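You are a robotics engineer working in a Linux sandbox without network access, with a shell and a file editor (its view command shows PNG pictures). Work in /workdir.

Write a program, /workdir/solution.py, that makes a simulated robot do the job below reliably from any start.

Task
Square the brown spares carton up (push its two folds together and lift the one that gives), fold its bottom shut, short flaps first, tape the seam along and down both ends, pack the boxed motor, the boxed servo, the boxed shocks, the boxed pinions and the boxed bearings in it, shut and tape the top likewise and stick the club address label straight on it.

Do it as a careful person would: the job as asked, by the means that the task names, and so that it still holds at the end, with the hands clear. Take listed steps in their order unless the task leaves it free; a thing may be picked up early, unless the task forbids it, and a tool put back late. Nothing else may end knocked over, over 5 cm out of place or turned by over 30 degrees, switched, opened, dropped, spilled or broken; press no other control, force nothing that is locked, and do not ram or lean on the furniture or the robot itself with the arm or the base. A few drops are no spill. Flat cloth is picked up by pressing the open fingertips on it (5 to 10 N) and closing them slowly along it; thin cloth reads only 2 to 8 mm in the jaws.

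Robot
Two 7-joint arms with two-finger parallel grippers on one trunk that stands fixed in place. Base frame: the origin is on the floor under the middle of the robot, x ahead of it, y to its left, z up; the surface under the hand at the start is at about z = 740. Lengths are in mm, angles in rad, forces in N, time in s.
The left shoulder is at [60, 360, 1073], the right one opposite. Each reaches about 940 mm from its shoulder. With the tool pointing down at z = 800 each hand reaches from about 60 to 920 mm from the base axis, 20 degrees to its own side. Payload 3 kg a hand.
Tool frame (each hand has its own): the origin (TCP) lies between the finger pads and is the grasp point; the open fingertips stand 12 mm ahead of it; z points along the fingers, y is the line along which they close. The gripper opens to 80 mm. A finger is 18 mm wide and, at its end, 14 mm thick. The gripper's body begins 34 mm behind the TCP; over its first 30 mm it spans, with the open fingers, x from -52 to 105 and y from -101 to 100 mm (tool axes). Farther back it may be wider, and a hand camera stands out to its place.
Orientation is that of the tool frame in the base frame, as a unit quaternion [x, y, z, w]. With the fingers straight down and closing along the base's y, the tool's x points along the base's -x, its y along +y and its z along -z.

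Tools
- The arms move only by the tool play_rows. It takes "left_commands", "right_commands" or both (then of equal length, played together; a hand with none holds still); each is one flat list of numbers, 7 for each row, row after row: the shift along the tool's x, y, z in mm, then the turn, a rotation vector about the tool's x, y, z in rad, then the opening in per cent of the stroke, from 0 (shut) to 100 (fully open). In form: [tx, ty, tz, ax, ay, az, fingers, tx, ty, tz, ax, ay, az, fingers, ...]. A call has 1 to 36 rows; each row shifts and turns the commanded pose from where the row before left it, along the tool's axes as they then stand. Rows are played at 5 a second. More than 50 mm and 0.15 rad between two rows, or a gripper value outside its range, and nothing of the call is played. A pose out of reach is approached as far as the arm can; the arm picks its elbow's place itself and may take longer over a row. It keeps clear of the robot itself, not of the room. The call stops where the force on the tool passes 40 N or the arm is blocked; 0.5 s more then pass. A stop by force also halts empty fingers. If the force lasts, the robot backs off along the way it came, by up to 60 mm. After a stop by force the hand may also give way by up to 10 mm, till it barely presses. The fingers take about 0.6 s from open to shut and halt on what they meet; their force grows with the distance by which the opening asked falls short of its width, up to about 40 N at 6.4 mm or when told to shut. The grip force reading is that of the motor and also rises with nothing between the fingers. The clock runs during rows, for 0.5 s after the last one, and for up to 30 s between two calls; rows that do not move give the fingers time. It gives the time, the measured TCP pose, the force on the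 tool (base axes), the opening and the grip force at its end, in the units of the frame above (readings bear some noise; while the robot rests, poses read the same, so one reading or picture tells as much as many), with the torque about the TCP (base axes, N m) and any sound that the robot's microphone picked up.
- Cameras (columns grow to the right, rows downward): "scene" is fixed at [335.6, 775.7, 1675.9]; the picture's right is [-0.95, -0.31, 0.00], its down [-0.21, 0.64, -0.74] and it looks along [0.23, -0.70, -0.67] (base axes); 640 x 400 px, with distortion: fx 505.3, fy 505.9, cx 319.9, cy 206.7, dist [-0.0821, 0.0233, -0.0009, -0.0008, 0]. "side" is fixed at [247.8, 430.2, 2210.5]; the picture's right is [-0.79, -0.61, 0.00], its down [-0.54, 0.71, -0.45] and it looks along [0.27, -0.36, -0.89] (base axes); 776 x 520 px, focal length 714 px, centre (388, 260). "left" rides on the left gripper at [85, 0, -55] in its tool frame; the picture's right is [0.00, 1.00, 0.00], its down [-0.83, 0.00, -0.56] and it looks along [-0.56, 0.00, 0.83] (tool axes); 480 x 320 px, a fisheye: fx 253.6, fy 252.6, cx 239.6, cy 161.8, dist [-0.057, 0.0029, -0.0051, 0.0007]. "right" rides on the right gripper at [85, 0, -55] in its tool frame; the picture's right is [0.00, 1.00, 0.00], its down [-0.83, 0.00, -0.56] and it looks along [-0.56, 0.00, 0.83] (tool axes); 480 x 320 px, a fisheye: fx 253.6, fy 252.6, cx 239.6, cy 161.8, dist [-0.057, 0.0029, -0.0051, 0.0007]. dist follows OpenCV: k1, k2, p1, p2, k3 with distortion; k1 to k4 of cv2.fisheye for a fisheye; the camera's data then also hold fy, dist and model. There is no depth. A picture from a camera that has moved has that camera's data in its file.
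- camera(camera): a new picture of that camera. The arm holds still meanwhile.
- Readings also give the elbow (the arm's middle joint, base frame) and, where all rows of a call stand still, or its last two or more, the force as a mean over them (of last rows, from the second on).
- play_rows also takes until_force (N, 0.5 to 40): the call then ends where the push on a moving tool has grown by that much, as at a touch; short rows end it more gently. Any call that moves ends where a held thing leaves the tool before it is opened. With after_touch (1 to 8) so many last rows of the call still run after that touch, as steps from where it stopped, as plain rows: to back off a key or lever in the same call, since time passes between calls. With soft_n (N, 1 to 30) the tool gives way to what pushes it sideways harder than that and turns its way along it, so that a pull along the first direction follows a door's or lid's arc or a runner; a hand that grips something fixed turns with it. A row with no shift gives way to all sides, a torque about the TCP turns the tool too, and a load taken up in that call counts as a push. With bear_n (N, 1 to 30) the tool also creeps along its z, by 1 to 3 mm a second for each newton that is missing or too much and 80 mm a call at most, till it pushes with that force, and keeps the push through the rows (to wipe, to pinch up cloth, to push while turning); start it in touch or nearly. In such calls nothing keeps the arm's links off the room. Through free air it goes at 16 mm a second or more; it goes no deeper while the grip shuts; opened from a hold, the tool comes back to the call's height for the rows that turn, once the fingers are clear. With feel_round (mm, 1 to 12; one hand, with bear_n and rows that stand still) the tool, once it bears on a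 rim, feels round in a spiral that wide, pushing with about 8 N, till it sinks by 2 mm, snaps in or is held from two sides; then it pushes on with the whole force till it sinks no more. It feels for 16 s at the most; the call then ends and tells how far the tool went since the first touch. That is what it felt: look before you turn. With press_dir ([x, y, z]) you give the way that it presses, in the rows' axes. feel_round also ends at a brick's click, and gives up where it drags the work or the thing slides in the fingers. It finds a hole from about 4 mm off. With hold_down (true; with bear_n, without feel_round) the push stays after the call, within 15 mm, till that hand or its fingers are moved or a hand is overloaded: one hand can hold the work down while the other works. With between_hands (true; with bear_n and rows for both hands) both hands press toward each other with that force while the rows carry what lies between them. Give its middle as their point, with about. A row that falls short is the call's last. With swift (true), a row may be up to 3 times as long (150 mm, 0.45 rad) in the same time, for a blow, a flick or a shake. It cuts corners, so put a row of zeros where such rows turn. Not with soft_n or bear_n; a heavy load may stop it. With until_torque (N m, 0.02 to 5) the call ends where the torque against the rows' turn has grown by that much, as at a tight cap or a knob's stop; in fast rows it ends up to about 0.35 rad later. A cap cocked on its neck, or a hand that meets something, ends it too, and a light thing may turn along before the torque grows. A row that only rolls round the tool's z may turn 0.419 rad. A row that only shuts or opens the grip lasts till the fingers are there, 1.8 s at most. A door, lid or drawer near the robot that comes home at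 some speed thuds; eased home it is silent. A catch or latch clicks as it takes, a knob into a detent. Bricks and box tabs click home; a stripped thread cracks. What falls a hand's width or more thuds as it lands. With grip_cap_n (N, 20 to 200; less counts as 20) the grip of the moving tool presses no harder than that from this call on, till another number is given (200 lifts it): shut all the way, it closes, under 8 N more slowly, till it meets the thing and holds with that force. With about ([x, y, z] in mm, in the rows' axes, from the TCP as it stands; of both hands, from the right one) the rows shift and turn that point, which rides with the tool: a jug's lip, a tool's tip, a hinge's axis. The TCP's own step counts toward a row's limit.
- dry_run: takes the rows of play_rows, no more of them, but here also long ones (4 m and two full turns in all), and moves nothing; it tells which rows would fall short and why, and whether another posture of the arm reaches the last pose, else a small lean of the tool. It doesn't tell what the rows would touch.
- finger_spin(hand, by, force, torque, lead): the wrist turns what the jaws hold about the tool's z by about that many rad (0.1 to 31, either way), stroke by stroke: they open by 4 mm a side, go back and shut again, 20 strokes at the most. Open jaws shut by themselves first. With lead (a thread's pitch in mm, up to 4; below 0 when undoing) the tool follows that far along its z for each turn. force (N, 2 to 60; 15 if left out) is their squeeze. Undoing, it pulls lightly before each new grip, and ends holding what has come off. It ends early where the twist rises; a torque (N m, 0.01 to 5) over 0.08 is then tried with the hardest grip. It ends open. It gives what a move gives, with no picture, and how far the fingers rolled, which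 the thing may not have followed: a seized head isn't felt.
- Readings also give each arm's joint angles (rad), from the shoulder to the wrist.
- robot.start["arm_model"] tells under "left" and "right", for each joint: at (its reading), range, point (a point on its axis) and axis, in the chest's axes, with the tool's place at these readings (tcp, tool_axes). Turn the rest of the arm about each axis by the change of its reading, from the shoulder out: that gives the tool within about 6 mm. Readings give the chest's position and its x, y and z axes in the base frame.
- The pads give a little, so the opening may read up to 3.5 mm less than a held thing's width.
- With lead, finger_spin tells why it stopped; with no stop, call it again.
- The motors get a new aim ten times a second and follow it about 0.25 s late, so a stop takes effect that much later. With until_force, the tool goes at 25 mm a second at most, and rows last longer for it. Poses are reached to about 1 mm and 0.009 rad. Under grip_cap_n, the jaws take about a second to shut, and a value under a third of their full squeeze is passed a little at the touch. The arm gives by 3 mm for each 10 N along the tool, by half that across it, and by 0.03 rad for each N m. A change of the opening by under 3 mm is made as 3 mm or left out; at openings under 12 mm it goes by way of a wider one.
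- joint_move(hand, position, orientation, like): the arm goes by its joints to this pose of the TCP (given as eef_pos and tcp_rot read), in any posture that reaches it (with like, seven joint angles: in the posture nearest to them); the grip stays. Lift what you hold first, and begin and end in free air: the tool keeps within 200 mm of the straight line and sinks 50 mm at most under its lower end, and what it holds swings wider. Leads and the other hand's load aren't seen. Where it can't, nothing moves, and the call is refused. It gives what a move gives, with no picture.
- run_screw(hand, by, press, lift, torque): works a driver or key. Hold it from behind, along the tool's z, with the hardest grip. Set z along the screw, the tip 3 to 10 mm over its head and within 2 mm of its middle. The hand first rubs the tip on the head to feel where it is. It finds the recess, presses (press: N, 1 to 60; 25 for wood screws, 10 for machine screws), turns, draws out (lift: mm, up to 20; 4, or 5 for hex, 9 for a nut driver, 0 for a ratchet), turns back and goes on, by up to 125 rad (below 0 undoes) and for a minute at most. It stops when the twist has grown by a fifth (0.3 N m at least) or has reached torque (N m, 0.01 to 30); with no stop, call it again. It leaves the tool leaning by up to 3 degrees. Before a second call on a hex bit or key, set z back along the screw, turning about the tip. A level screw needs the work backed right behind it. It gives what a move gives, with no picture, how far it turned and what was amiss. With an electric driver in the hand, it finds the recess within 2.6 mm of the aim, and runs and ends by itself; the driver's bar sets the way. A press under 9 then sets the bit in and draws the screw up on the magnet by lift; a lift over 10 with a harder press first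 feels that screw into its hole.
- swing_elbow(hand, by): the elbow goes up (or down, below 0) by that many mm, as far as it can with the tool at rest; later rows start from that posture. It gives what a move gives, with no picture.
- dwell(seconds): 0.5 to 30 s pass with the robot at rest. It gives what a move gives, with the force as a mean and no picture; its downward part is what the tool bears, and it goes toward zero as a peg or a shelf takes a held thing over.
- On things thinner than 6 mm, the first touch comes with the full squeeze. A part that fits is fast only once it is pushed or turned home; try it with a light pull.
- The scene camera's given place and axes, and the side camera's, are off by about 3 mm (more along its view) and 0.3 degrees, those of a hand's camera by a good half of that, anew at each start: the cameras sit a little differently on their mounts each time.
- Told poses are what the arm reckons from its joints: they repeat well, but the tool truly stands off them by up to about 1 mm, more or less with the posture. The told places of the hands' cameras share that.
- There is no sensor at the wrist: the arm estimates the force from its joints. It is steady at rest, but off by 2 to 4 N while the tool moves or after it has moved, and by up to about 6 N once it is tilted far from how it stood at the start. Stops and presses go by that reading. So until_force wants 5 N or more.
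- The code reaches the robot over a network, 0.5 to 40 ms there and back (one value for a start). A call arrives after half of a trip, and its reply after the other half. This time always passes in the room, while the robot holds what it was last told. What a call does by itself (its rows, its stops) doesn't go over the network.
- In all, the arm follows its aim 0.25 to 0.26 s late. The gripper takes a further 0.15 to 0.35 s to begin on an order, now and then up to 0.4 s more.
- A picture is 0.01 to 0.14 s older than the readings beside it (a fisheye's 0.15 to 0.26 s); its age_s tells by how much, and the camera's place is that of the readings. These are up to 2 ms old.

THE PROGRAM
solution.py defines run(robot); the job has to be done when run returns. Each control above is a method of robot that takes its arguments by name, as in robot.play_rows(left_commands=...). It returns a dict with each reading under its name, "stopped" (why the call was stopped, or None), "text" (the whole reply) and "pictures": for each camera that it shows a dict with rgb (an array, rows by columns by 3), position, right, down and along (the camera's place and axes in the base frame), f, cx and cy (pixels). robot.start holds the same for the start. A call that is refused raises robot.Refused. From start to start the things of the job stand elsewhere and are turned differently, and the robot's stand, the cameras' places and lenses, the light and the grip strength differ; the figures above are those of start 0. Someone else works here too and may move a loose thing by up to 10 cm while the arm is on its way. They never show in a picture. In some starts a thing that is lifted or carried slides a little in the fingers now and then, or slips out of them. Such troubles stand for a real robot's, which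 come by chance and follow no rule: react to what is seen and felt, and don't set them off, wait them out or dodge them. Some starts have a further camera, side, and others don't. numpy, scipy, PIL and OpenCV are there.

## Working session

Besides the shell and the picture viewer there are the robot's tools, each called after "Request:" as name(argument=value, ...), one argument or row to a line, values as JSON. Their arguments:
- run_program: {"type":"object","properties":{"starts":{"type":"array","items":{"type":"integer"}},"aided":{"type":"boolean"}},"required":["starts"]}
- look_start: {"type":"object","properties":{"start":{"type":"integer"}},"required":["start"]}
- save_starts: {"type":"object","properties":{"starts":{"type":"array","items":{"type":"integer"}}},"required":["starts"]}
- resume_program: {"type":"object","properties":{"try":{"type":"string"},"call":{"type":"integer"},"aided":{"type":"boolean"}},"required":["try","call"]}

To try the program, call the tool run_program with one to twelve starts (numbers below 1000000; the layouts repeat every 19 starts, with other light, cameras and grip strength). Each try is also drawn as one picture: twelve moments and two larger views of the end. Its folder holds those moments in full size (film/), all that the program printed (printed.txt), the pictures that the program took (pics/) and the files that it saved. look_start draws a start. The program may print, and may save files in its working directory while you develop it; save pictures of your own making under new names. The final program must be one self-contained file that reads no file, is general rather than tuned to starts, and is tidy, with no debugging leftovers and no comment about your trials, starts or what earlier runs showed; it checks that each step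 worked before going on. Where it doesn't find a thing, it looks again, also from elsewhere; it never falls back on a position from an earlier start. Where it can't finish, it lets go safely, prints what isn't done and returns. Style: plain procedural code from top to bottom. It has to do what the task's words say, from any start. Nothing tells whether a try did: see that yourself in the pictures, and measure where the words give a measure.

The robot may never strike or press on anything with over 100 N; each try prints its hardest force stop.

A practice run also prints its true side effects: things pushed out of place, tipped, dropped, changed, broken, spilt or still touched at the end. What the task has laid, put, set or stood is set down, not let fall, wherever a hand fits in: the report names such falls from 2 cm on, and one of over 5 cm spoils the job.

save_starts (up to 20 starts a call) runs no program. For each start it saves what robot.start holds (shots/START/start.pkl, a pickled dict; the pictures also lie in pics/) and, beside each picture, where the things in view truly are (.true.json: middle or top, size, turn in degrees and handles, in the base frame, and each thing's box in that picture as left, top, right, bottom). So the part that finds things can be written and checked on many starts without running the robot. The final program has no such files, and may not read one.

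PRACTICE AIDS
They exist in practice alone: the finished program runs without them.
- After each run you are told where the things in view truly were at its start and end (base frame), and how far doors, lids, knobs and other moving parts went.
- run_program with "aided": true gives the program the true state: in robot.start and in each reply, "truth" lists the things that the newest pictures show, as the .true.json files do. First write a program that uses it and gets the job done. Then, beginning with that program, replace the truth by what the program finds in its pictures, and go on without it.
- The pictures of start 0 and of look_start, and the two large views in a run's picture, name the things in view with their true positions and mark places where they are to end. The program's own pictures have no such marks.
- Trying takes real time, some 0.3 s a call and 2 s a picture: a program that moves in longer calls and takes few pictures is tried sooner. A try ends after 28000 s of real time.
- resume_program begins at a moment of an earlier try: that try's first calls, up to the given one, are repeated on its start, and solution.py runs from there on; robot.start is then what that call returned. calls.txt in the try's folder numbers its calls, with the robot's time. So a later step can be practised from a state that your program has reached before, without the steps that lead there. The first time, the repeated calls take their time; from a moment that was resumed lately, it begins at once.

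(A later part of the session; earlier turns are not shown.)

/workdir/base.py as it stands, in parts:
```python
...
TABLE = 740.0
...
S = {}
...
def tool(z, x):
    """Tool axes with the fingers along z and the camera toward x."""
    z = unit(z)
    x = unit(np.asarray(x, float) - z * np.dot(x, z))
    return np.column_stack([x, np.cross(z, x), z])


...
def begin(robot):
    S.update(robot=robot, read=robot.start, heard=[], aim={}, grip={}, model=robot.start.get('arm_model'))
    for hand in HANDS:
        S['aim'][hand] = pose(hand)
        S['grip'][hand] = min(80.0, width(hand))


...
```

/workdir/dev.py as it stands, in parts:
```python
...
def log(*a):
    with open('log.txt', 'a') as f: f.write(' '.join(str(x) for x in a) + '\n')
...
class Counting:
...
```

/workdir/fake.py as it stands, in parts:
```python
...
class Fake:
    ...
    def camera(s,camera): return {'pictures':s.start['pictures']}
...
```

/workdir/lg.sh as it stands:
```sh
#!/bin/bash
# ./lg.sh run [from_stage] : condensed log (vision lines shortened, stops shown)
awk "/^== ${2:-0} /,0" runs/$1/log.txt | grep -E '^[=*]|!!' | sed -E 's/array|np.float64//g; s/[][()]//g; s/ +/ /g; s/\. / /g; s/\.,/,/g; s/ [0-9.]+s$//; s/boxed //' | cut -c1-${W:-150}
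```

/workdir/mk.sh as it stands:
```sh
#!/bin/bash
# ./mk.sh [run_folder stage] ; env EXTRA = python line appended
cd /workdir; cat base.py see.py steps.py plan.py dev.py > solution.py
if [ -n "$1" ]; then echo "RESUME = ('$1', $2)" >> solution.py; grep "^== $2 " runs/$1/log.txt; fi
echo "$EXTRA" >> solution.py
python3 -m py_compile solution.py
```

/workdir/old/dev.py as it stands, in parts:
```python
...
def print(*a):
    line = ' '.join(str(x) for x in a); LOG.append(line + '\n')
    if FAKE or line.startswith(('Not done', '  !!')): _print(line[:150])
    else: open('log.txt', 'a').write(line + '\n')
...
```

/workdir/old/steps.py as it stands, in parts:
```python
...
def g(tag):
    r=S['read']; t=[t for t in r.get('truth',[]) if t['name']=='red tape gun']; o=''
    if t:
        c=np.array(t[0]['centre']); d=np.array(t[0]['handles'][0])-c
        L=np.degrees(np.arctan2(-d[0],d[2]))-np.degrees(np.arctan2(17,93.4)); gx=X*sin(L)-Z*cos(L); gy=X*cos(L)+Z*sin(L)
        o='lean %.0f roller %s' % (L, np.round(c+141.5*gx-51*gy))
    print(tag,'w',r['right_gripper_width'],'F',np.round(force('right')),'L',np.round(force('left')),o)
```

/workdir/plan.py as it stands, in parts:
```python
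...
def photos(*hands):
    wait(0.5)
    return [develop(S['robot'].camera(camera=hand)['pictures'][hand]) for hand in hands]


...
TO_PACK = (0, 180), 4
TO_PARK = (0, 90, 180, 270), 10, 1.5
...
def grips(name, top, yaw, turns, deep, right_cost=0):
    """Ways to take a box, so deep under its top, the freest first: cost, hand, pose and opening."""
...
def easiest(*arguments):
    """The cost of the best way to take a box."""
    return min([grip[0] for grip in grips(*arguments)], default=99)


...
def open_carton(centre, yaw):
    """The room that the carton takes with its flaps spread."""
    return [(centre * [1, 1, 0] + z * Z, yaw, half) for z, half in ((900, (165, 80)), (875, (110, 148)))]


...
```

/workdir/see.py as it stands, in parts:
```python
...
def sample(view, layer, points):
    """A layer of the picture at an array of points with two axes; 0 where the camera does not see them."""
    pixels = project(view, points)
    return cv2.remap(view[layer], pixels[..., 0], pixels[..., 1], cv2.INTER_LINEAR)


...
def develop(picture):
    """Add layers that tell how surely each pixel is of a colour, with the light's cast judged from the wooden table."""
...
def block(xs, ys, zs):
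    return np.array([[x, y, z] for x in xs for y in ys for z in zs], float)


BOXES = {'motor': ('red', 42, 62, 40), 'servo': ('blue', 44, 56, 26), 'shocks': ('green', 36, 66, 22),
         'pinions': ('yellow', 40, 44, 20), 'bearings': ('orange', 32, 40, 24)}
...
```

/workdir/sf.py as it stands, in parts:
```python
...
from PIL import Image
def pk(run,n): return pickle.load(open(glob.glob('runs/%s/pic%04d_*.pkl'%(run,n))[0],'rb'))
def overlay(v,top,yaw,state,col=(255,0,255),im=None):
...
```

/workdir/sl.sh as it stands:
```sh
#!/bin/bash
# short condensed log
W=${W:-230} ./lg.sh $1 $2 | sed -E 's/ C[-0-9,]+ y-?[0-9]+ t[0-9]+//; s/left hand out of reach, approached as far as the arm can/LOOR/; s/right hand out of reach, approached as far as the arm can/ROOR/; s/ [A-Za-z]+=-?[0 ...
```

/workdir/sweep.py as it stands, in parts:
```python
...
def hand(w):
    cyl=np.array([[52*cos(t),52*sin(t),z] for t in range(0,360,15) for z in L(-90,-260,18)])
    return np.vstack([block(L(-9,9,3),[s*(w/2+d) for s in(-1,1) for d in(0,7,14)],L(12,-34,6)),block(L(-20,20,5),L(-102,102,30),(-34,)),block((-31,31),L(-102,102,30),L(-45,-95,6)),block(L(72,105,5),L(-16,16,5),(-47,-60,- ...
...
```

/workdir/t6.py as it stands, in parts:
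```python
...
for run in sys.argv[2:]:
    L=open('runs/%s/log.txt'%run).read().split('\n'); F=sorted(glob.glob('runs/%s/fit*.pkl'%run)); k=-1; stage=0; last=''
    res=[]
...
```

View /workdir/v/b.png

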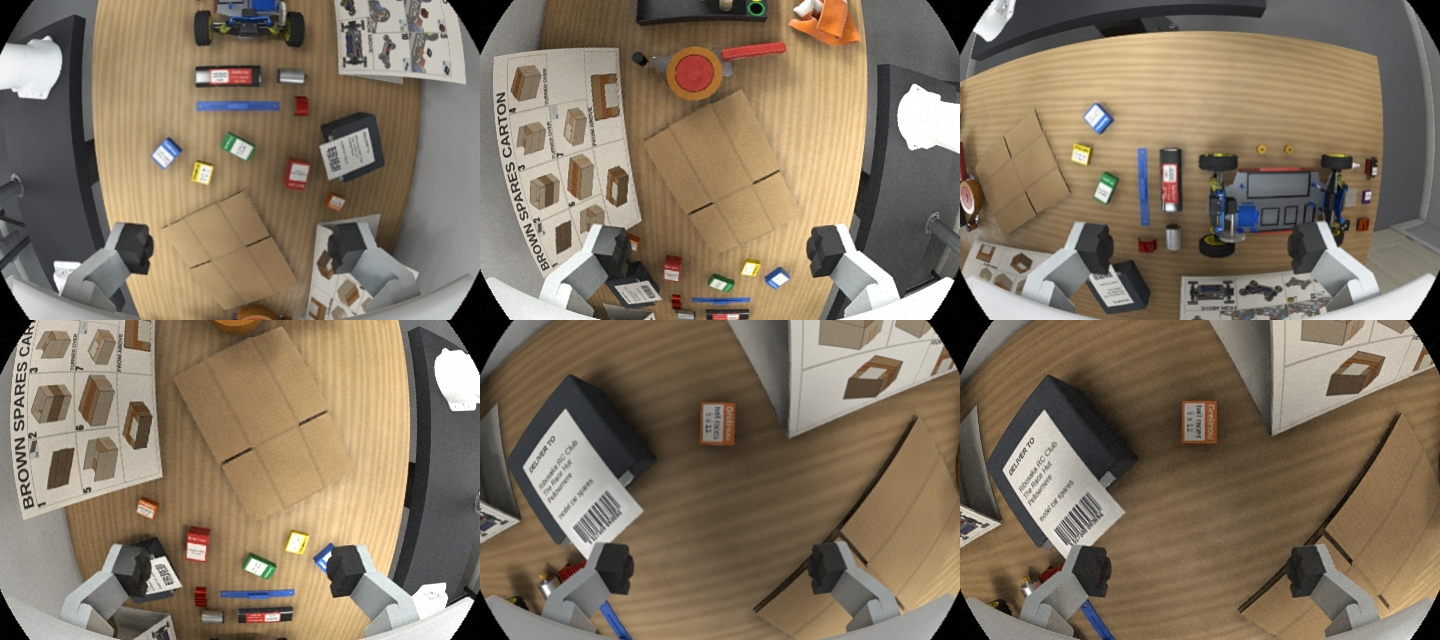

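View /workdir/runs/074_start67/film.png

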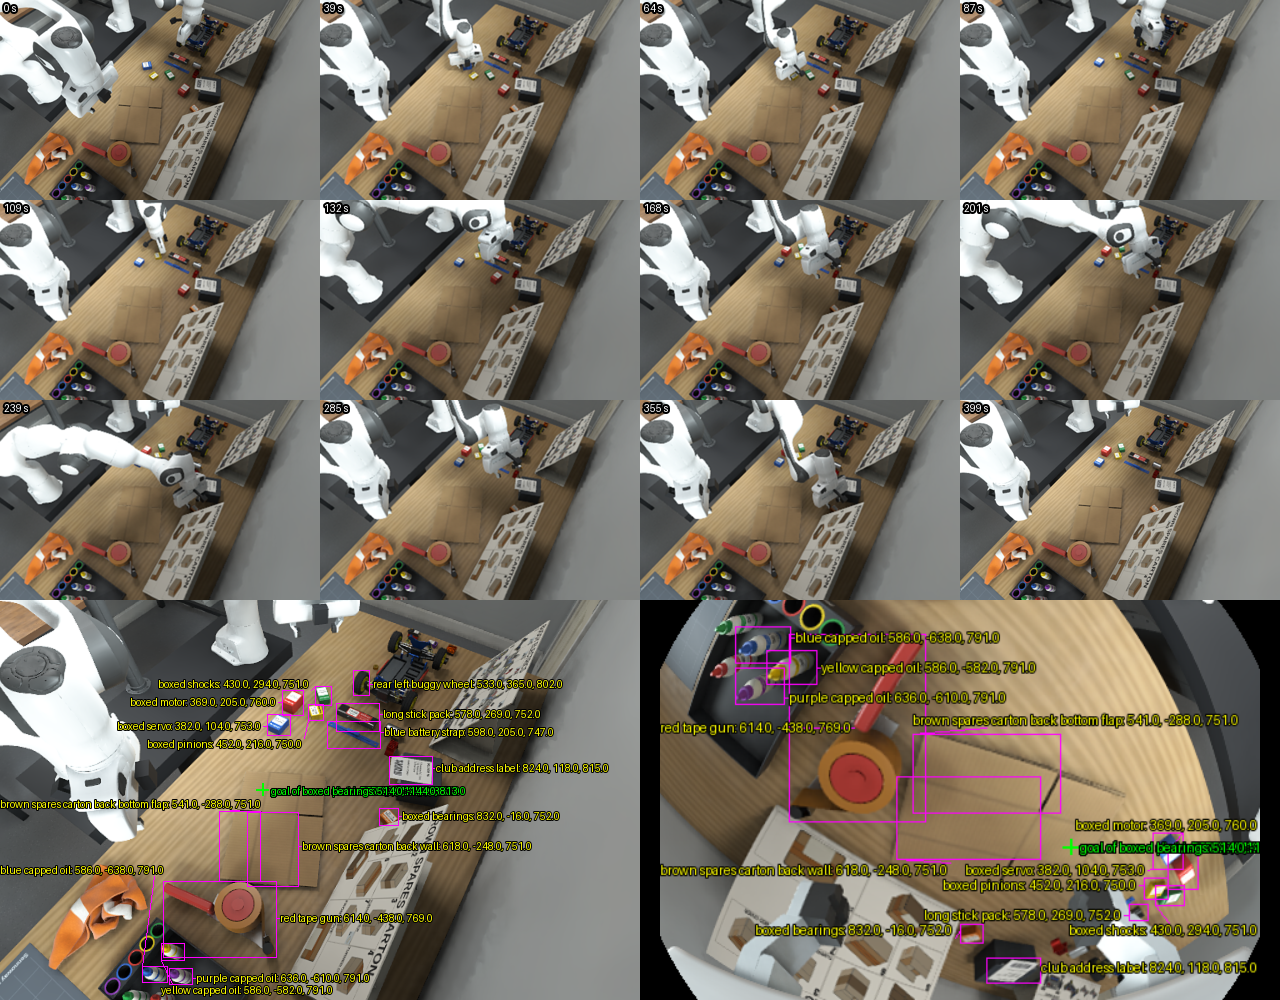

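```bash
cd /workdir && cat sim.py | head -70; ./sl.sh 074_start64 9 | head -60; grep -n 'side effect' -A6 runs/074_start64/printed.txt | head
```

```text
"""Kinematic dry run with the survey pictures of run 062; later looks return the expected pose. Logs tool poses."""
import sys,glob,runpy,traceback,pickle,numpy as np,fake
from vis import load
def go(n,verbose=True):
    f=fake.Fake(n%19); g=runpy.run_path('solution.py')['run'].__globals__
    pics=[load(x) for x in sorted(glob.glob(f'runs/062_start{n}/pics/*.png')) if '000_' not in x]
    S=g['S']; LOG=[]; g['FAKE']=True
    for k in ('show','joints','g','box_check','carton_check'): g[k]=lambda *a:None
    g['photo']=lambda hand: g['develop'](pics.pop(0)) if 'views' not in S else None
    for k in ('find_box','find_gun','find_label'):
        def w(views,*a,k=k,real=g[k]):
            if views[0] is not None: return real(views,*a)
            return (*(S['boxes'][a[0]] if k=='find_box' else S[k[5:]]),.9)
        g[k]=w
    real=g['fit_edges']; g['fit_edges']=lambda v,e,near,span,yaws: real(v,e,near,span,yaws) if v is not None else (np.array(near,float),yaws.mean(),.6)
    g['holds']=lambda *a:True; g['width']=lambda h:40; g['heard']=lambda r:['rip']
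    play=g['play']
    def p(dense,**o):
        names=[x.name for x in traceback.extract_stack()]; tag=[x for x in names if x in g and x not in('move','play','go','travel','both','jaws')][-1]
        for h,path in dense.items(): LOG.extend((tag,h,q,Q,S['grip'][h]) for q,Q in path)
        return play(dense,**o)
    g['play']=p
    g['run'](f); print('start',n,'work',S['work'],'time',round(f.t),'calls',f.n)
    return LOG,S
if __name__=='__main__':
    for n in sys.argv[1:]:
        LOG,S=go(int(n)); pickle.dump((LOG,{k:S[k] for k in('work','gun','label','zones')}),open(f'/tmp/log{n}.pkl','wb'))
== 9 pack the boxes call 468 03:49:43
* motor 450 197 135 0.92 err -3, 4, -1
* carton 553 -126 843 -1.0 51.72 843, -75, -42, -2 err -1, 0, 0, 0.0
* servo 371 105 45 0.93 err 1, 2, 0
 497 pick:32 L0,-1,3 w20.0 R0,0,1 w79.9 !! stopped in row 4 left hand: the held thing left the tool; the commanded pose is now the
* MISSED pack_box stopped in row 4 left hand: the held thing left the tool; the commanded pose is now the measured o
* carton 552 -125 843 -0.5 53.78 843, -75, -42, 0 err -2, 1, 0, 0.5
* servo 365 105 45 0.87 err -3, 1, 0
* carton 552 -126 843 -0.5 51.95 843, -75, -42, 0 err -2, 0, 0, 0.5
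* shocks 450 278 43 0.93 err -3, 0, 0
* carton 552 -125 843 -0.5 52.03 843, -75, -42, 0 err -2, 1, 0, 0.5
* pinions 379 24 132 0.7 err -3, 1, -2
* carton 552 -126 843 -0.5 50.95 843, -75, -42, 0 err -2, 0, 0, 0.5
* bearings 371 -337 44 0.65 err 2, 4, -1
 576 pick:32 L-2,0,3 w39.4 R-1,0,0 w79.9 !! LOOR: row 4 row 4: the arm would meet the other arm; short by 29.0 m
* MISSED pack_box out of reach
 578 lift_hands:3 L-2,-1,1 w39.4 R-2,0,0 w79.9 !! LOOR: row 1 row 1: the arm would meet the other arm; short by 
 579 put:2 L-1,-1,1 w39.4 R-2,0,0 w79.9 !! LOOR: row 1 row 1: the arm would meet the other arm; short by 26.0 mm
* FAILED Short'out of reach'
 581 lift_hands:3 L-2,1,3 w39.4 R-1,1,0 w79.9 !! LOOR: row 1 row 1: the arm would meet the other arm; short by 2
 582 put:2 L-3,0,3 w39.4 R-1,1,0 w79.9 !! LOOR: row 1 row 1: the arm would meet the other arm; short by 19.0 mm 
 584 lift_hands:3 L-3,0,0 w39.4 R-1,1,-1 w79.9 !! LOOR: row 1 row 1: the arm would meet the other arm; 
 585 put:2 L-4,0,1 w39.4 R-1,1,-1 w79.9 !! LOOR: row 1 row 1: the arm would meet the other arm; short b
 587 put:2 L0,-1,2 w39.4 R-1,0,0 w79.9 !! LOOR: row 2 row 2: the arm would meet the other arm; short by 14.0 mm
```

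```bash
cd /workdir && cat > g1.py <<'EOF'
import pickle,glob,sys
exec(open('base.py').read()+open('see.py').read()+open('steps.py').read()+open('plan.py').read())
def load(run,k):
    D=pickle.load(open('runs/%s/state%d.pkl'%(run,k),'rb'))
    for key in ('views','close'):
        if key in D: D[key]=[develop(v) for v in D[key]]
    S.clear(); S.update(D); S.setdefault('tried',[]); return D
if __name__=='__main__':
  for run in sorted(glob.glob('runs/07[04]_*')):
    run=run[5:]; load(run,1); S['tried']=[]
    out=[]
    for name,(top,yaw) in S['boxes'].items():
        S['solids']=S['fixtures']; g=grips(name,top,yaw,*TO_PARK)
        S['solids']=S['fixtures']+open_carton(S['work'],0); e=easiest(name,top,yaw,*TO_PACK)
        if not g or g[0][0]>0.65: out.append('%s %s park %.1f %s tilt %d pack %.1f'%(name,np.round(top[:2]),g[0][0],g[0][1],np.degrees(np.arccos(-g[0][2][1][2,2])),e) if g else name+' none')
    print(run,int(run.split('start')[1])%19,'|'.join(out))
EOF
python3 g1.py
```

```text
070_start38 0 motor [764. 146.] park 2.1 left tilt 14 pack 3.1|shocks [799. -30.] park 5.8 left tilt 27 pack 25.1
070_start39 1 shocks [621. 129.] park 2.3 left tilt 0 pack 9.0|pinions [630.  50.] park 1.7 left tilt 27 pack 3.0|bearings [707.  95.] park 5.7 left tilt 27 pack 13.7
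070_start41 3 servo [646. 198.] park 2.0 left tilt 14 pack 2.0|shocks [726. 207.] park 4.0 left tilt 14 pack 10.3|pinions [808. 235.] park 5.8 left tilt 27 pack 5.8|bearings [760. 109.] park 1.1 left tilt 14 pack 1.1
070_start43 5 motor [591. 175.] park 2.3 left tilt 0 pack 3.3|pinions [612.  99.] park 2.3 left tilt 0 pack 7.0
070_start47 9 servo [679.  85.] park 3.3 left tilt 0 pack 7.4|pinions [790. -51.] park 6.6 right tilt 14 pack 13.2|bearings [701.  -5.] park 2.1 left tilt 14 pack 4.1
070_start53 15 motor [657. 118.] park 1.7 left tilt 27 pack 5.3|servo [550. 189.] park 3.0 left tilt 14 pack 2.4|shocks [407. 190.] park 0.9 left tilt 14 pack 0.9|bearings [ 710. -172.] park 1.8 right tilt 0 pack 92.7
074_start47 9 servo [679.  85.] park 2.3 left tilt 0 pack 6.4|pinions [789. -52.] park 6.6 right tilt 14 pack 12.1|bearings [706. -10.] park 1.4 left tilt 0 pack 14.8
074_start57 0 motor [765. 145.] park 2.1 left tilt 14 pack 3.1|shocks [802. -33.] park 5.8 left tilt 27 pack 22.2
074_start59 2 motor [529. 179.] park 1.0 left tilt 14 pack 1.0|servo [663. 192.] park 5.0 left tilt 14 pack 5.0|shocks [733. 176.] park 5.0 left tilt 14 pack 5.0|bearings [775.  79.] park 1.4 left tilt 0 pack 4.1
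074_start61 4 motor [716.  93.] park 3.1 left tilt 14 pack 2.4|shocks [ 739. -134.] park 1.8 left tilt 27 pack 32.1
074_start63 6 motor [517. 144.] park 1.0 left tilt 14 pack 12.7|shocks [654. 166.] park 1.0 left tilt 14 pack 1.0|pinions [694.  86.] park 1.3 left tilt 0 pack 16.0|bearings [635.  76.] park 2.0 left tilt 14 pack 63.0
074_start64 7 servo [674.  48.] park 2.0 left tilt 14 pack 20.7|shocks [708. 124.] park 8.3 left tilt 0 pack 36.3|bearings [797. -33.] park 2.6 right tilt 14 pack 29.3
074_start67 10 motor [727.  58.] park 1.1 left tilt 14 pack 7.1|shocks [598. 116.] park 1.0 left tilt 14 pack 1.0|pinions [520.  58.] park 1.0 left tilt 14 pack 73.7|bearings [833. -18.] park 44.8 left tilt 27 pack 99.0
074_start68 11 motor [693. -32.] park 1.1 left tilt 14 pack 13.1|shocks [ 715. -208.] park 1.8 right tilt 0 pack 49.0|bearings [ 814. -106.] park 16.3 right tilt 27 pack 27.8Traceback (most recent call last):
  File "/workdir/g1.py", line 10, in <module>
    run=run[5:]; load(run,1); S['tried']=[]
                 ~~~~^^^^^^^
  File "/workdir/g1.py", line 4, in load
    D=pickle.load(open('runs/%s/state%d.pkl'%(run,k),'rb'))
                  ~~~~^^^^^^^^^^^^^^^^^^^^^^^^^^^^^^^^^^^^
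FileNotFoundError: [Errno 2] No such file or directory: 'runs/074_start69/state1.pkl'
```

```bash
cd /workdir && python3 - <<'EOF'
import pickle,glob,numpy as np
for run in ['074_start64']:
    last={}
    for f in sorted(glob.glob('runs/%s/pic*.pkl'%run)):
        T=pickle.load(open(f,'rb'))[1]
        for n,t in T.items():
            if 'wheel' in n or 'buggy' in n:
                v=(t['centre'],t.get('now'),t.get('yaw'))
                if last.get(n)!=v: print(f[-18:],n,v)
                last[n]=v
EOF
./sl.sh 074_start64 1 | head -32; ls runs/074_start64 | grep -v pkl
```

```text
4/pic0004_left.pkl rear left buggy wheel ([533.0, 365.0, 802.0], -0.0, None)
4/pic0004_left.pkl silver buggy motor ([712.0, 271.0, 758.0], None, 0.0)
4/pic0004_left.pkl rear right buggy wheel ([707.0, 365.0, 802.0], -0.0, None)
4/pic0110_left.pkl buggy chassis ([620.0, 504.0, 816.0], None, -90.0)
4/pic0148_left.pkl rear left buggy wheel ([533.0, 365.0, 802.0], -2.8, None)
4/pic0148_left.pkl rear right buggy wheel ([707.0, 366.0, 802.0], -0.7, None)
4/pic0148_left.pkl buggy chassis ([619.0, 505.0, 816.0], None, -90.0)
4/pic0162_left.pkl rear left buggy wheel ([534.0, 366.0, 802.0], 21.4, None)
4/pic0162_left.pkl rear right buggy wheel ([708.0, 367.0, 802.0], -0.9, None)
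4/pic0162_left.pkl buggy chassis ([620.0, 506.0, 816.0], None, -90.0)
== 1 make room call 10 03:33:21
* motor 497 149 106 0.94 err -1, 4, 0
* pinions 521 15 119 0.82 err -2, 2, 1
* servo 676 49 9 0.9 err -0, 3, 0
 47 pick:32 L-1,1,1 w0.0 R-1,1,0 w80.1 !! stopped in row 5 left hand: the held thing left the tool; the commanded pose is now the 
* MISSED park stopped in row 5 left hand: the held thing left the tool; the commanded pose is now the measured o
* servo 677 49 9 0.9 err 1, 0, 0
* bearings 795 -31 81 0.9 err -4, 0, 0
* shocks 706 122 87 0.94 err -3, 2, 0
 87 pick:25 L-2,1,2 w53.7 R-1,0,0 w80.1 !! stopped in row 9 left hand: touch
* MISSED park something is under the fingers
* shocks 661 155 95 0.94 err -3, 2, -1
* MISSED park the box has moved
* shocks 664 156 96 0.95 err -0, 3, 0
 103 pick:25 L-3,0,1 w79.6 R-1,-1,0 w80.1 !! stopped in row 5 left hand: touch
* MISSED park something is under the fingers
* shocks 664 156 96 0.94 err -0, 3, 0
 112 pick:25 L-2,2,2 w79.6 R0,0,1 w80.1 !! stopped in row 7 left hand: touch
* MISSED park something is under the fingers
* shocks 664 156 96 0.95 err 0, 3, 0
 121 pick:25 L-6,-1,3 w79.6 R-1,0,1 w80.1 !! stopped in row 7 left hand: touch
* MISSED park something is under the fingers
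* shocks 661 154 96 0.94 err -3, 1, 0
 135 put:3 L-4,-3,3 w35.6 R-1,1,1 w80.1 !! stopped in row 9 left hand: FORCE 40 N 
* MISSED park stopped in row 9 left hand: FORCE 40 N 
* shocks 661 157 96 0.92 err -2, 2, 0
== 2 square the carton up call 158 03:37:42
* carton 620 -210 750 -76.0 24.93 750, 0, 0, 0 err -4, 0, 0, 0.0
* carton 543 -195 750 -90.5 24.53 750, 0, 0, 0 err -2, 2, 0, 0.5
* carton 545 -128 888 -90.5 25.08 888, 0, 0, 2 err -0, 2, 0, -0.5
== 3 stand it bottom up call 194 03:39:01
* carton 556 -125 912 -90.0 34.13 912, 0, -2, 0 err -1, 0, 0, 1.0
calls.txt
film
film.png
log.txt
pics
printed.txt
solution.py
```

```bash
cd /workdir && sed -n '95,126p' runs/074_start71/log.txt | cut -c1-170; echo; sed -n '120,150p' runs/074_start47/log.txt | cut -c1-150;  echo; sed -n '100,125p' runs/074_start57/log.txt | cut -c1-150
```

```text
 89 slide_flat:7 L-5,2,12 w20.4 R-5,0,17 w19.7 C[596,-179,742] y-102 t0 rw=2 
 90 slide_flat:8 L2,-1,9 w20.1 R-6,0,19 w19.4 C[542,-198,742] y-91 t0 rw=2 
 91 slide_flat:9 L0,0,-1 w20.1 R0,1,-1 w19.7 C[541,-197,742] y-90 t0 rw=2 
 92 lift_hands:3 L-1,0,1 w20.1 R0,1,-2 w19.7 C[541,-197,742] y-90 t0 rw=2 
 93 find_carton:7 L0,1,0 w79.9 R0,0,0 w79.9 C[541,-197,742] y-90 t0 rw=2 
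 94 find_carton:8 L0,1,0 w79.9 R0,0,0 w79.9 C[541,-197,742] y-90 t0 rw=2 
* carton [ 542. -268.  750.] -91.0 25.65 (750, 0, 0, 0) err (array([ 2., -1.,  0.]), np.float64(-1.0)) 1.1s
 97 rest:6 L0,0,0 w79.9 R2,0,1 w79.9 C[541,-197,742] y-90 t0 rw=2 
 98 around:2 L0,0,0 w47.9 R1,-1,-1 w47.9 C[541,-197,742] y-90 t0 rw=2 
 99 square_up:19 L-1,0,0 w47.9 R-1,2,1 w47.9 C[541,-197,742] y-90 t0 rw=2 
 100 square_up:20 L0,0,1 w47.9 R1,-2,1 w47.9 C[541,-197,742] y-90 t0 rw=2 !! stopped in row 5 (right hand): the force on the tool passed its limit at 40 N (the readings a
* MISSED square_up stopped in row 5 (right hand): the force on the tool passed its limit at 40 N (the readings are from
 101 draw_back:7 L1,1,0 w47.9 R1,1,-1 w47.9 C[541,-197,742] y-90 t0 rw=2 
 102 lift_hands:3 L-1,0,0 w47.9 R-1,1,0 w47.9 C[541,-197,742] y-90 t0 rw=2 
 103 rest:6 L0,0,-1 w79.9 R2,0,1 w79.9 C[541,-197,742] y-90 t0 rw=2 
 104 find_carton:7 L1,0,1 w79.9 R1,-1,0 w79.9 C[541,-197,742] y-90 t0 rw=2 
 105 find_carton:8 L1,0,1 w79.9 R0,-1,0 w79.9 C[541,-197,742] y-90 t0 rw=2 
* carton [ 540. -268.  750.] -90.5 25.31 (750, 0, 0, 0) err (array([-0., -1.,  0.]), np.float64(-0.5)) 1.2s
 108 rest:6 L-1,0,-1 w79.9 R1,0,-1 w79.9 C[541,-197,742] y-90 t0 rw=2 
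 109 find_carton:7 L0,-1,0 w79.9 R1,0,0 w79.9 C[541,-197,742] y-90 t0 rw=2 
 110 find_carton:8 L0,-1,1 w79.9 R0,0,0 w79.9 C[541,-197,742] y-90 t0 rw=2 
* carton [ 542. -268.  750.] -91.0 25.07 (750, 0, 0, 0) err (array([ 2., -1.,  0.]), np.float64(-1.0)) 1.3s
 113 rest:6 L0,0,0 w79.9 R1,1,1 w79.9 C[541,-197,742] y-90 t0 rw=2 
 114 around:2 L-1,1,1 w47.9 R0,0,0 w47.9 C[541,-197,742] y-90 t0 rw=2 
 115 square_up:19 L1,0,0 w47.9 R1,1,0 w47.9 C[541,-197,742] y-90 t0 rw=2 
 116 square_up:20 L-1,0,1 w47.9 R0,0,1 w47.9 C[541,-197,742] y-90 t0 rw=2 !! stopped in row 5 (left hand): the force on the tool passed its limit at 40 N (the readings ar
* MISSED square_up stopped in row 5 (left hand): the force on the tool passed its limit at 40 N (the readings are from 
 117 draw_back:7 L0,0,-1 w47.9 R1,0,-1 w47.9 C[541,-197,742] y-90 t0 rw=2 
 118 lift_hands:3 L0,1,0 w47.9 R1,0,0 w47.9 C[541,-197,742] y-90 t0 rw=2 
 119 rest:6 L1,0,0 w79.9 R1,0,2 w79.9 C[541,-197,742] y-90 t0 rw=2 
 120 find_carton:7 L-1,0,1 w79.9 R0,2,1 w79.9 C[541,-197,742] y-90 t0 rw=2 
 121 find_carton:8 L-1,0,0 w79.9 R0,1,1 w79.9 C[541,-197,742] y-90 t0 rw=2 

 112 find_carton:8 L-2,-1,1 w79.4 R0,0,0 w80.2 rw=2 
* carton [ 540. -254.  750.] -90.0 32.6 (750, 0, 0, 0) err (array([-16.,  25.,   0.]), np.float64(55.0)) 1.2s
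 115 rest:6 L-3,0,0 w79.4 R0,2,2 w80.2 rw=2 
 116 around:2 L-1,-1,1 w47.5 R0,1,1 w47.9 rw=2 
 117 square_up:19 L0,0,-1 w47.5 R1,1,1 w47.9 rw=2 
 118 square_up:20 L-2,2,3 w47.5 R0,1,0 w47.9 rw=2 
 119 squeeze:3 L-1,-1,2 w47.9 R0,1,1 w47.9 rw=2 !! stopped in row 3 (left hand): the force on the tool passed its limit at 40 N (the readings are from
* MISSED square_up stopped in row 3 (left hand): the force on the tool passed its limit at 40 N (the readings are from 
 120 draw_back:7 L0,0,-2 w47.5 R0,2,0 w47.9 rw=2 
 121 lift_hands:3 L0,0,0 w47.5 R0,2,1 w47.9 rw=2 
 122 rest:6 L0,-2,-1 w79.4 R1,1,2 w80.2 rw=2 
 123 find_carton:7 L-1,-1,0 w79.4 R0,1,1 w80.2 rw=2 
 124 find_carton:8 L-2,-1,0 w79.4 R-1,1,1 w80.2 rw=2 
* carton [ 540. -255.  750.] -89.5 30.28 (750, 0, 0, 0) err (array([-16.,  24.,   0.]), np.float64(55.5)) 1.1s
 127 rest:6 L-1,-1,1 w79.4 R1,2,1 w80.2 rw=2 
 128 find_carton:7 L-2,0,0 w79.4 R0,0,1 w80.2 rw=2 
 129 find_carton:8 L-2,0,0 w79.4 R0,0,1 w80.2 rw=2 
* carton [ 540. -255.  750.] -90.0 30.48 (750, 0, 0, 0) err (array([-16.,  24.,   0.]), np.float64(55.0)) 0.9s
 132 rest:6 L0,0,0 w79.4 R0,0,2 w80.2 rw=2 
 133 around:2 L-2,0,0 w47.5 R-1,2,2 w47.9 rw=2 
 134 square_up:19 L-1,1,2 w47.5 R0,1,2 w47.9 rw=2 
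 135 square_up:20 L-3,-1,0 w47.5 R0,3,2 w47.9 rw=2 
 136 squeeze:3 L-2,14,1 w47.5 R0,-14,1 w47.9 rw=2 
 137 square_up:23 L-1,12,0 w47.5 R0,-12,3 w47.9 rw=21 
 138 square_up:23 L-2,0,0 w47.5 R-3,4,24 w47.9 rw=99 
 139 square_up:24 L-2,-1,-1 w47.5 R-3,3,25 w47.9 rw=99 
 140 square_up:25 L-2,-2,-1 w47.5 R0,1,2 w47.9 rw=134 
 141 square_up:26 L-2,-2,-1 w47.5 R-1,1,2 w47.9 rw=134 
 142 square_up:27 L-2,-2,-1 w47.5 R0,2,4 w47.9 rw=123 
 143 square_up:28 L-2,-2,-1 w47.5 R0,3,5 w47.9 rw=94 
 144 square_up:29 L-2,-2,-1 w47.5 R1,1,0 w47.9 rw=91 

 94 find_carton:8 L0,0,1 w79.6 R4,0,0 w80.0 rw=2 
* carton [ 542. -148.  750.] -90.5 22.42 (750, 0, 0, 0) err (array([-28.,  24.,   0.]), np.float64(7.5)) 1.0s
 97 rest:6 L-3,0,0 w79.6 R1,1,-1 w80.0 rw=2 
 98 around:2 L0,-1,0 w47.6 R1,0,0 w48.0 rw=2 
 99 square_up:19 L-1,1,0 w47.6 R-1,0,0 w48.0 rw=2 
 100 square_up:20 L-1,0,-1 w47.6 R0,2,0 w48.0 rw=2 
 101 squeeze:3 L0,2,4 w47.6 R0,-7,1 w48.0 rw=2 
 102 square_up:23 L-1,4,5 w47.6 R1,-6,0 w48.0 rw=2 
 103 square_up:23 L0,0,-2 w47.6 R0,2,0 w48.0 rw=2 !! stopped in row 13 (right hand): the force on the tool passed its limit at 45 N (the readings are 
* MISSED square_up stopped in row 13 (right hand): the force on the tool passed its limit at 45 N (the readings are fro
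 104 draw_back:7 L1,-2,1 w47.6 R2,0,-2 w48.0 rw=2 
 105 lift_hands:3 L0,0,-1 w47.6 R0,0,-2 w48.0 rw=2 
 106 rest:6 L-1,-1,0 w79.6 R2,0,1 w80.0 rw=2 
 107 find_carton:7 L0,-3,0 w79.6 R1,0,0 w80.0 rw=2 
 108 find_carton:8 L-2,-3,0 w79.6 R1,0,0 w80.0 rw=2 
* carton [ 543. -101.  750.] -91.0 19.45 (750, 0, 0, 0) err (array([-26.,  70.,   0.]), np.float64(7.0)) 1.2s
 111 find_carton:7 L-1,0,0 w79.6 R0,-1,-1 w80.0 rw=2 
 112 find_carton:8 L-1,0,0 w79.6 R0,-1,-1 w80.0 rw=2 
* carton [ 543. -100.  750.] -91.0 20.12 (750, 0, 0, 0) err (array([ 0., -0.,  0.]), np.float64(-1.0)) 2.1s
 115 rest:6 L0,-2,-2 w79.6 R3,0,0 w80.0 C[543,-30,742] y-90 t0 rw=2 
 116 find_carton:7 L1,-1,1 w79.6 R0,1,1 w80.0 C[543,-30,742] y-90 t0 rw=2 
 117 find_carton:8 L0,-1,1 w79.6 R0,1,1 w80.0 C[543,-30,742] y-90 t0 rw=2 
* carton [ 544. -100.  750.] -91.0 20.55 (750, 0, 0, 0) err (array([0., 0., 0.]), np.float64(-1.0)) 0.8s
 120 rest:6 L-1,0,-1 w79.6 R1,0,-1 w80.0 rw=2 
 121 slide_flat:5 L0,1,-1 w20.0 R-1,2,1 w20.2 rw=2 
 122 slide_flat:6 L1,0,-1 w20.0 R2,-1,-1 w20.2 rw=2 
```

```bash
cd /workdir && cat > g2.py <<'EOF'
from g1 import *
import re,os
def hand_points(opening):
    fingers = block((-12, 12), [s * (opening / 2 + d) for s in (-1, 1) for d in (4, 17)], (13, -10))
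    return dict(f=fingers,b=block((-27, 27), np.linspace(-106, 106, 11), (-30, -70)),c=block((68, 109), (-19, 19), (-42,)),k=block((-55,48),(-25,25),(-50,)))
for run in sorted(glob.glob('runs/074_*')):
    run=run[5:]
    if not os.path.exists('runs/%s/state1.pkl'%run): continue
    load(run,1); L=open('runs/%s/log.txt'%run).read().split('\n'); base=S['views']; extra=[]
    for i,l in enumerate(L):
        if l.startswith('== 2'): break
        if 'pick:11' in l and L[i+1].startswith('* boxed') and 'pick:24' in L[i+2]:
            n=int(l.split()[0])+1; f=glob.glob('runs/%s/pic%04d_*.pkl'%(run,n))[0]; pic,T=pickle.load(open(f,'rb')); v=develop(pic); hand=f.split('_')[-1][:-4]
            name=L[i+1].split()[2]; w=re.findall(r' w([0-9.]+)',L[i+2]); opening=float(w[hand=='right'])
            al,dn=np.array(v['along']),np.array(v['down']); R=tool(0.827*al-0.562*dn,-0.562*al-0.827*dn)
            t=T['boxed '+name]; p=np.array([*t['centre'][:2],TABLE+BOXES[name][3]-min(10,BOXES[name][3]-18)])
            extra.append(v); res=[]
            for views in (base,base+[v],base+extra):
                res.append(''.join('%s%d '%(k,(np.max([sample(x,'table',(p+q@R.T)[None])[0] for x in views],axis=0)<0.5).sum()) for k,q in hand_points(opening).items()))
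            hit='stopped' in L[i+3]
            if hit or res[0]!='f0 b0 c0 k0 ': print(run[9:],n,name[:4],hand[0],int(opening),'tilt',int(np.degrees(np.arccos(-R[2,2]))),'|'.join(r.replace('f0 ','').replace('b0 ','').replace('c0 ','').replace('k0 ','') for r in res),'HIT '+L[i+3].split('stopped in ')[1][:6] if hit else '')
EOF
python3 g2.py
```

```text
47 42 bear l 57 tilt 0 b2 c1 |c1 | 
47 56 serv l 61 tilt 0 b3 |b1 | 
47 70 pini r 58 tilt 14 b3 || 
47 88 pini l 57 tilt 0 f2 b2 || 
57 42 pini l 61 tilt 0 b1 || 
57 56 moto l 80 tilt 14 b1 k1 |k1 |k1  
57 70 shoc l 53 tilt 28 b2 c1 k1 |c1 |c1  
59 14 pini l 58 tilt 0 b1 || 
59 28 moto l 80 tilt 13 b1 |b1 | 
59 56 serv l 62 tilt 13 b4 k1 |b3 |b2  
59 75 shoc l 79 tilt 27 b3 c1 k2 |b1 c1 |c1  
61 14 serv l 74 tilt 0 b2 |b1 |b1  
61 70 moto l 80 tilt 14 b2 k1 |k1 |k1  
63 14 serv l 73 tilt 0 b1 || 
63 56 pini l 61 tilt 0 b1 || 
63 70 bear l 49 tilt 14 b1 || 
64 42 serv l 62 tilt 14 b1 |b1 | 
64 55 serv l 73 tilt 0 f1 b1 |f1 | 
64 69 bear r 49 tilt 13 b1 k1 || 
64 85 shoc l 53 tilt 0 f1 b4 k1 |k1 |k1  HIT row 9 
64 101 shoc l 79 tilt 13 b2 |b2 |b1  HIT row 5 
64 110 shoc l 79 tilt 13 f1 b5 c1 |b2 c1 |b2 c1  HIT row 7 
64 119 shoc l 79 tilt 13 b1 |b1 |b1  HIT row 7 
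64 128 shoc l 53 tilt 14 f5 b5 |f1 b1 |f1 b1  
64 148 shoc l 53 tilt 0 f6 b3 k1 |f2 b1 |f1  
67 56 moto l 80 tilt 13 f1 || 
67 74 moto l 80 tilt 0 b1 k1 || 
67 88 bear l 49 tilt 28 b13 |b9 |b9  HIT row 5 
67 97 bear l 49 tilt 27 b13 |b8 |b8  HIT row 4 
67 106 bear r 49 tilt 28 b13 |b9 |b8  HIT row 4 
67 115 bear l 49 tilt 27 b13 |b9 |b9  HIT row 5 
67 124 bear r 49 tilt 27 b12 |b8 |b8  HIT row 5 
67 133 bear l 49 tilt 28 b13 |b9 |b8  HIT row 5 
67 142 bear r 49 tilt 27 b12 |b8 |b8  HIT row 5 
67 151 bear l 49 tilt 27 b12 |b9 |b8  HIT row 4 
67 160 bear r 49 tilt 27 b12 |b8 |b8  HIT row 5 
67 169 bear l 49 tilt 27 b13 |b9 |b8  HIT row 5 
67 178 bear r 49 tilt 27 b13 |b9 |b8  HIT row 5 
67 187 bear l 49 tilt 28 b13 |b8 |b8  HIT row 5 
67 196 bear r 49 tilt 28 b12 |b8 |b8  HIT row 5 
67 205 bear l 49 tilt 28 b13 |b9 |b8  HIT row 4 
68 60 pini l 61 tilt 0 b1 |b1 |b1  
68 106 shoc r 54 tilt 0 b1 || 
68 122 bear r 57 tilt 28 f1 b10 c1 k1 |b9 c1 |b8  
68 133 bear r 57 tilt 0 f1 b1 c2 k2 |c1 | 
70 28 serv l 61 tilt 27 b3 |b2 |b2  
70 42 moto l 79 tilt 13 b4 |b2 |b1  
70 56 pini l 61 tilt 13 b2 k2 |b1 k1 |k1  
70 70 shoc l 79 tilt 27 b2 c2 |b1 c2 |c2  
71 42 moto l 79 tilt 14 b1 || 
71 56 bear l 57 tilt 27 b1 c2 |b1 c2 |c2  
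71 70 shoc l 54 tilt 13 b4 || 
75 42 moto l 79 tilt 14 b1 |b1 | HIT row 7 
75 58 shoc l 79 tilt 13 b1 |b1 |b1  
75 72 moto l 60 tilt 0 b4 k1 || 
75 86 bear l 57 tilt 28 f1 b6 c4 k1 |b1 c3 |b1 c2  
```

```bash
cd /workdir && grep -h -A3 'squeeze:3' runs/074_start*/log.txt | grep -E 'squeeze:3|square_up:23' | awk '{print $1,$2,$3,$5,$NF}' | paste - - - 2>/dev/null | head -0; for r in 47 57 59 61 63 64 68 70 71 75; do echo -n "$r: "; grep -B1 -A2 'squeeze:3' runs/074_start$r/log.txt | grep -E 'square_up:2[03]|squeeze' | head -8 | awk '{printf "%s %s %s | ",substr($2,1,4),$3,$5}'; echo; done
```

```text
47: squa L-2,2,3 R0,1,0 | sque L-1,-1,2 R0,1,1 | squa L-3,-1,0 R0,3,2 | sque L-2,14,1 R0,-14,1 | squa L-1,12,0 R0,-12,3 | squa L-2,0,0 R-3,4,24 | sque L-5,12,-2 R0,-12,-3 | 
57: squa L-1,0,-1 R0,2,0 | sque L0,2,4 R0,-7,1 | squa L-1,4,5 R1,-6,0 | squa L0,0,-2 R0,2,0 | squa L2,-2,1 R-2,0,1 | sque L1,12,2 R0,-10,0 | squa L0,16,1 R1,-16,0 | squa L2,0,-1 R-2,2,18 | 
59: squa L1,1,0 R2,0,0 | sque L0,12,3 R2,-10,0 | squa L0,11,3 R2,-10,0 | squa L0,0,-1 R0,1,20 | sque L-3,9,-3 R1,-9,0 | sque L-2,10,-1 R0,-10,1 | 
61: squa L0,-1,1 R1,-1,-1 | sque L0,11,3 R2,-15,-2 | squa L1,11,2 R0,-11,0 | squa L0,-2,0 R-2,0,25 | sque L-1,11,6 R-1,-15,2 | 
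63: squa L-1,2,2 R0,1,-1 | sque L-2,11,2 R1,-10,1 | squa L0,15,3 R0,-14,-2 | squa L1,2,0 R-4,3,18 | sque L0,10,1 R1,-6,0 | sque L0,10,2 R0,-5,-2 | 
64: squa L-1,2,2 R0,0,0 | sque L0,14,3 R0,-14,0 | squa L-3,18,3 R-2,-18,2 | squa L0,1,2 R-3,2,18 | sque L-2,11,4 R-2,-10,1 | sque L-3,9,3 R-1,-11,1 | 
68: squa L1,0,1 R-3,1,0 | sque L-1,10,2 R-2,-11,-1 | squa L0,9,1 R-1,-8,2 | squa L0,-2,-1 R-4,3,21 | sque L-1,7,0 R-3,-9,-1 | sque L-1,7,1 R-3,-10,-1 | 
70: squa L0,0,2 R-1,0,0 | sque L1,13,2 R0,-12,0 | squa L0,11,2 R0,-12,2 | squa L0,2,1 R-1,-1,18 | sque L0,12,-1 R-2,-10,1 | 
71: squa L-1,-1,5 R2,1,4 | sque L-1,14,2 R-3,-14,2 | squa L-1,14,2 R0,-12,1 | squa L-2,1,1 R-4,2,25 | sque L-2,9,2 R0,-11,-2 | 
75: squa L0,-1,0 R-2,2,1 | sque L0,12,1 R-1,-9,0 | squa L0,11,1 R-1,-7,3 | squa L0,-1,0 R-4,3,22 | sque L-1,8,1 R0,-8,0 | sque L0,8,0 R2,-7,3 | 
```

```bash
cd /workdir && cat > exp.py <<'EOF'
def run(robot):
    robot = Counting(robot); begin(robot)
    photos('left', 'right')
    robot.camera(camera='scene')
    print(robot.start['text'])
    print([t for t in robot.camera(camera='left').get('truth', []) if 'carton' in t['name']])
    print([t for t in robot.camera(camera='scene').get('truth', []) if 'carton' in t['name']])
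EOF
EXTRA="$(cat exp.py)" ./mk.sh
```

```text
(no output)
```

Request:
resume_program(
  try="074_start57",
  call=102,
  aided=true,
)

```text
start 57: the program ran to its end; ended at 195 s after 6 calls; force stops 0; side effects: spares carton back is still touched; spares carton left is still touched; picture: runs/075_start57/film.png
truly, at the start (base frame, mm): brown spares carton middle [579.0, -102.0, 742.0], turned -98.0 degrees; boxed motor middle [764.0, 147.0, 760.0], turned 52.0 degrees; brown spares carton inside top [535.0, -96.0, 813.0], turned -98.0 degrees; boxed servo middle [583.0, 72.0, 753.0], turned -121.0 degrees; boxed shocks middle [799.0, -30.0, 751.0], turned -124.0 degrees; boxed pinions middle [690.0, 38.0, 750.0], turned 177.0 degrees; boxed bearings middle [499.0, 125.0, 752.0], turned -94.0 degrees; club address label middle [870.0, 179.0, 815.0], turned -86.0 degrees; blue battery strap middle [648.0, 255.0, 747.0], turned 0.0 degrees; long stick pack middle [628.0, 319.0, 752.0], turned 0.0 degrees; rear left buggy wheel middle [583.0, 415.0, 802.0], turned to -0.0 degrees (shut 0.0, open 360.0); red finned motor clamp middle [782.0, 257.0, 757.0], turned -90.0 degrees; silver buggy motor middle [762.0, 321.0, 758.0], turned 0.0 degrees; rear right buggy wheel middle [757.0, 415.0, 802.0], turned to -0.0 degrees (shut 0.0, open 360.0); brown spares carton back bottom flap middle [475.0, -229.0, 751.0], turned to 0.0 degrees (shut 90.0, open 0.0); brown spares carton back wall middle [560.0, -240.0, 751.0], turned to 178.0 degrees (shut 90.0, open 0.0)
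truly, at the end (base frame, mm): brown spares carton middle [541.0, -70.0, 754.0], turned -90.0 degrees; boxed motor middle [511.0, 382.0, 760.0], turned 0.0 degrees; brown spares carton inside top [496.0, -60.0, 826.0], turned -90.0 degrees; boxed servo middle [378.0, 113.0, 753.0], turned -180.0 degrees; boxed shocks middle [411.0, 272.0, 751.0], turned 45.0 degrees; boxed pinions middle [501.0, 293.0, 750.0], turned -90.0 degrees; boxed bearings middle [456.0, 213.0, 752.0], turned 91.0 degrees; club address label middle [870.0, 179.0, 815.0], turned -86.0 degrees; brown spares carton left wall middle [541.0, -39.0, 757.0], turned to 2.0 degrees (shut 90.0, open 0.0); brown spares carton right wall middle [540.0, -238.0, 779.0], turned to 2.0 degrees (shut 90.0, open 0.0); brown spares carton left top flap middle [623.0, -40.0, 757.0], turned to 0.0 degrees (shut 90.0, open 0.0); brown spares carton left bottom flap middle [459.0, -39.0, 757.0], turned to 0.0 degrees (shut 90.0, open 0.0); brown spares carton back wall middle [540.0, -207.0, 781.0], turned to 178.0 degrees (shut 90.0, open 0.0); brown spares carton right top flap middle [622.0, -239.0, 779.0], turned to 0.1 degrees (shut 90.0, open 0.0); brown spares carton right bottom flap middle [458.0, -238.0, 779.0], turned to 0.0 degrees (shut 90.0, open 0.0); brown spares carton front top flap middle [627.0, -70.0, 755.0], turned to 0.0 degrees (shut 90.0, open 0.0)
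truly, parts that move: rear left buggy wheel turns from 0 (shut) to 360 (open) degrees: -0 at the start, -0 to -0 on the way, -0 at the end; rear right buggy wheel turns from 0 (shut) to 360 (open) degrees: -0 at the start, -0 to -0 on the way, -0 at the end; brown spares carton back bottom flap turns from 90 (shut) to 0 (open) degrees: 0 at the start, 0 to 0 on the way, 0 at the end; brown spares carton back wall turns from 90 (shut) to 0 (open) degrees: 178 at the start, 178 to 178 on the way, 178 at the end; brown spares carton right bottom flap turns from 90 (shut) to 0 (open) degrees: -0 at the start, -0 to -0 on the way, 0 at the end; brown spares carton right wall turns from 90 (shut) to 0 (open) degrees: 2 at the start, 2 to 2 on the way, 2 at the end; brown spares carton front bottom flap turns from 90 (shut) to 0 (open) degrees: 0 at the start, 0 to 0 on the way, 0 at the end; brown spares carton left top flap turns from 90 (shut) to 0 (open) degrees: 0 at the start, 0 to 0 on the way, 0 at the end
, {'name': 'brown spares carton right bottom flap', 'centre': [458.0, -238.0, 779.0], 'handles': [[430.0, -216.0, 775.0]], 'moves': 'turns', 'axis': [0.01, 0.99, -0.16], 'pivot': [493.0, -238.0, 779.0], 'now': 0.0, 'shut_open': [90.0, 0.0]}, {'name': 'brown spares carton front top flap', 'centre': [627.0, -70.0, 755.0], 'handles': [[654.0, -70.0, 755.0]], 'moves': 'turns', 'axis': [-0.01, -0.99, 0.13], 'pivot': [592.0, -70.0, 754.0], 'now': 0.0, 'shut_open': [90.0, 0.0]}]
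[{'name': 'brown spares carton', 'centre': [541.0, -70.0, 754.0], 'size': [200.0, 101.0, 4.0], 'yaw': -90.0, 'tilt': 7, 'foot_top_z': [740.0, 769.0]}, {'name': 'brown spares carton inside', 'top': [496.0, -60.0, 826.0], 'size': [188.0, 128.0], 'yaw': -90.0}, {'name': 'brown spares carton left wall', 'centre': [541.0, -39.0, 757.0], 'moves': 'turns', 'axis': [-1.0, 0.01, 0.0], 'pivot': [541.0, -109.0, 767.0], 'now': 2.0, 'shut_open': [90.0, 0.0]}, {'name': 'brown spares carton right wall', 'centre': [540.0, -238.0, 779.0], 'moves': 'turns', 'axis': [-1.0, 0.01, 0.0], 'pivot': [540.0, -169.0, 769.0], 'now': 2.0, 'shut_open': [90.0, 0.0]}, {'name': 'brown spares carton left top flap', 'centre': [623.0, -40.0, 757.0], 'handles': [[651.0, -40.0, 757.0]], 'moves': 'turns', 'axis': [0.01, 0.99, -0.16], 'pivot': [588.0, -39.0, 757.0], 'now': 0.0, 'shut_open': [90.0, 0.0]}, {'name': 'brown spares carton left bottom flap', 'centre': [459.0, -39.0, 757.0], 'handles': [[431.0, -61.0, 760.0]], 'moves': 'turns', 'axis': [-0.01, -0.99, 0.16], 'pivot': [494.0, -39.0, 757.0], 'now': 0.0, 'shut_open': [90.0, 0.0]}, {'name': 'brown spares carton back wall', 'centre': [540.0, -207.0, 781.0], 'moves': 'turns', 'axis': [-1.0, 0.01, 0.0], 'pivot': [540.0, -307.0, 792.0], 'now': 178.0, 'shut_open': [90.0, 0.0]}, {'name': 'brown spares carton right top flap', 'centre': [622.0, -239.0, 779.0], 'handles': [[650.0, -239.0, 779.0]], 'moves': 'turns', 'axis': [-0.01, -0.99, 0.16], 'pivot': [587.0, -238.0, 779.0], 'now': 0.1, 'shut_open': [90.0, 0.0]}, {'name': 'brown spares carton right bottom flap', 'centre': [458.0, -238.0, 779.0], 'handles': [[430.0, -216.0, 775.0]], 'moves': 'turns', 'axis': [0.01, 0.99, -0.16], 'pivot': [493.0, -238.0, 779.0], 'now': 0.0, 'shut_open': [90.0, 0.0]}, {'name': 'brown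 spares carton front top flap', 'centre': [627.0, -70.0, 755.0], 'handles': [[654.0, -70.0, 755.0]], 'moves': 'turns', 'axis': [-0.01, -0.99, 0.13], 'pivot': [592.0, -70.0, 754.0], 'now': 0.0, 'shut_open': [90.0, 0.0]}]
```

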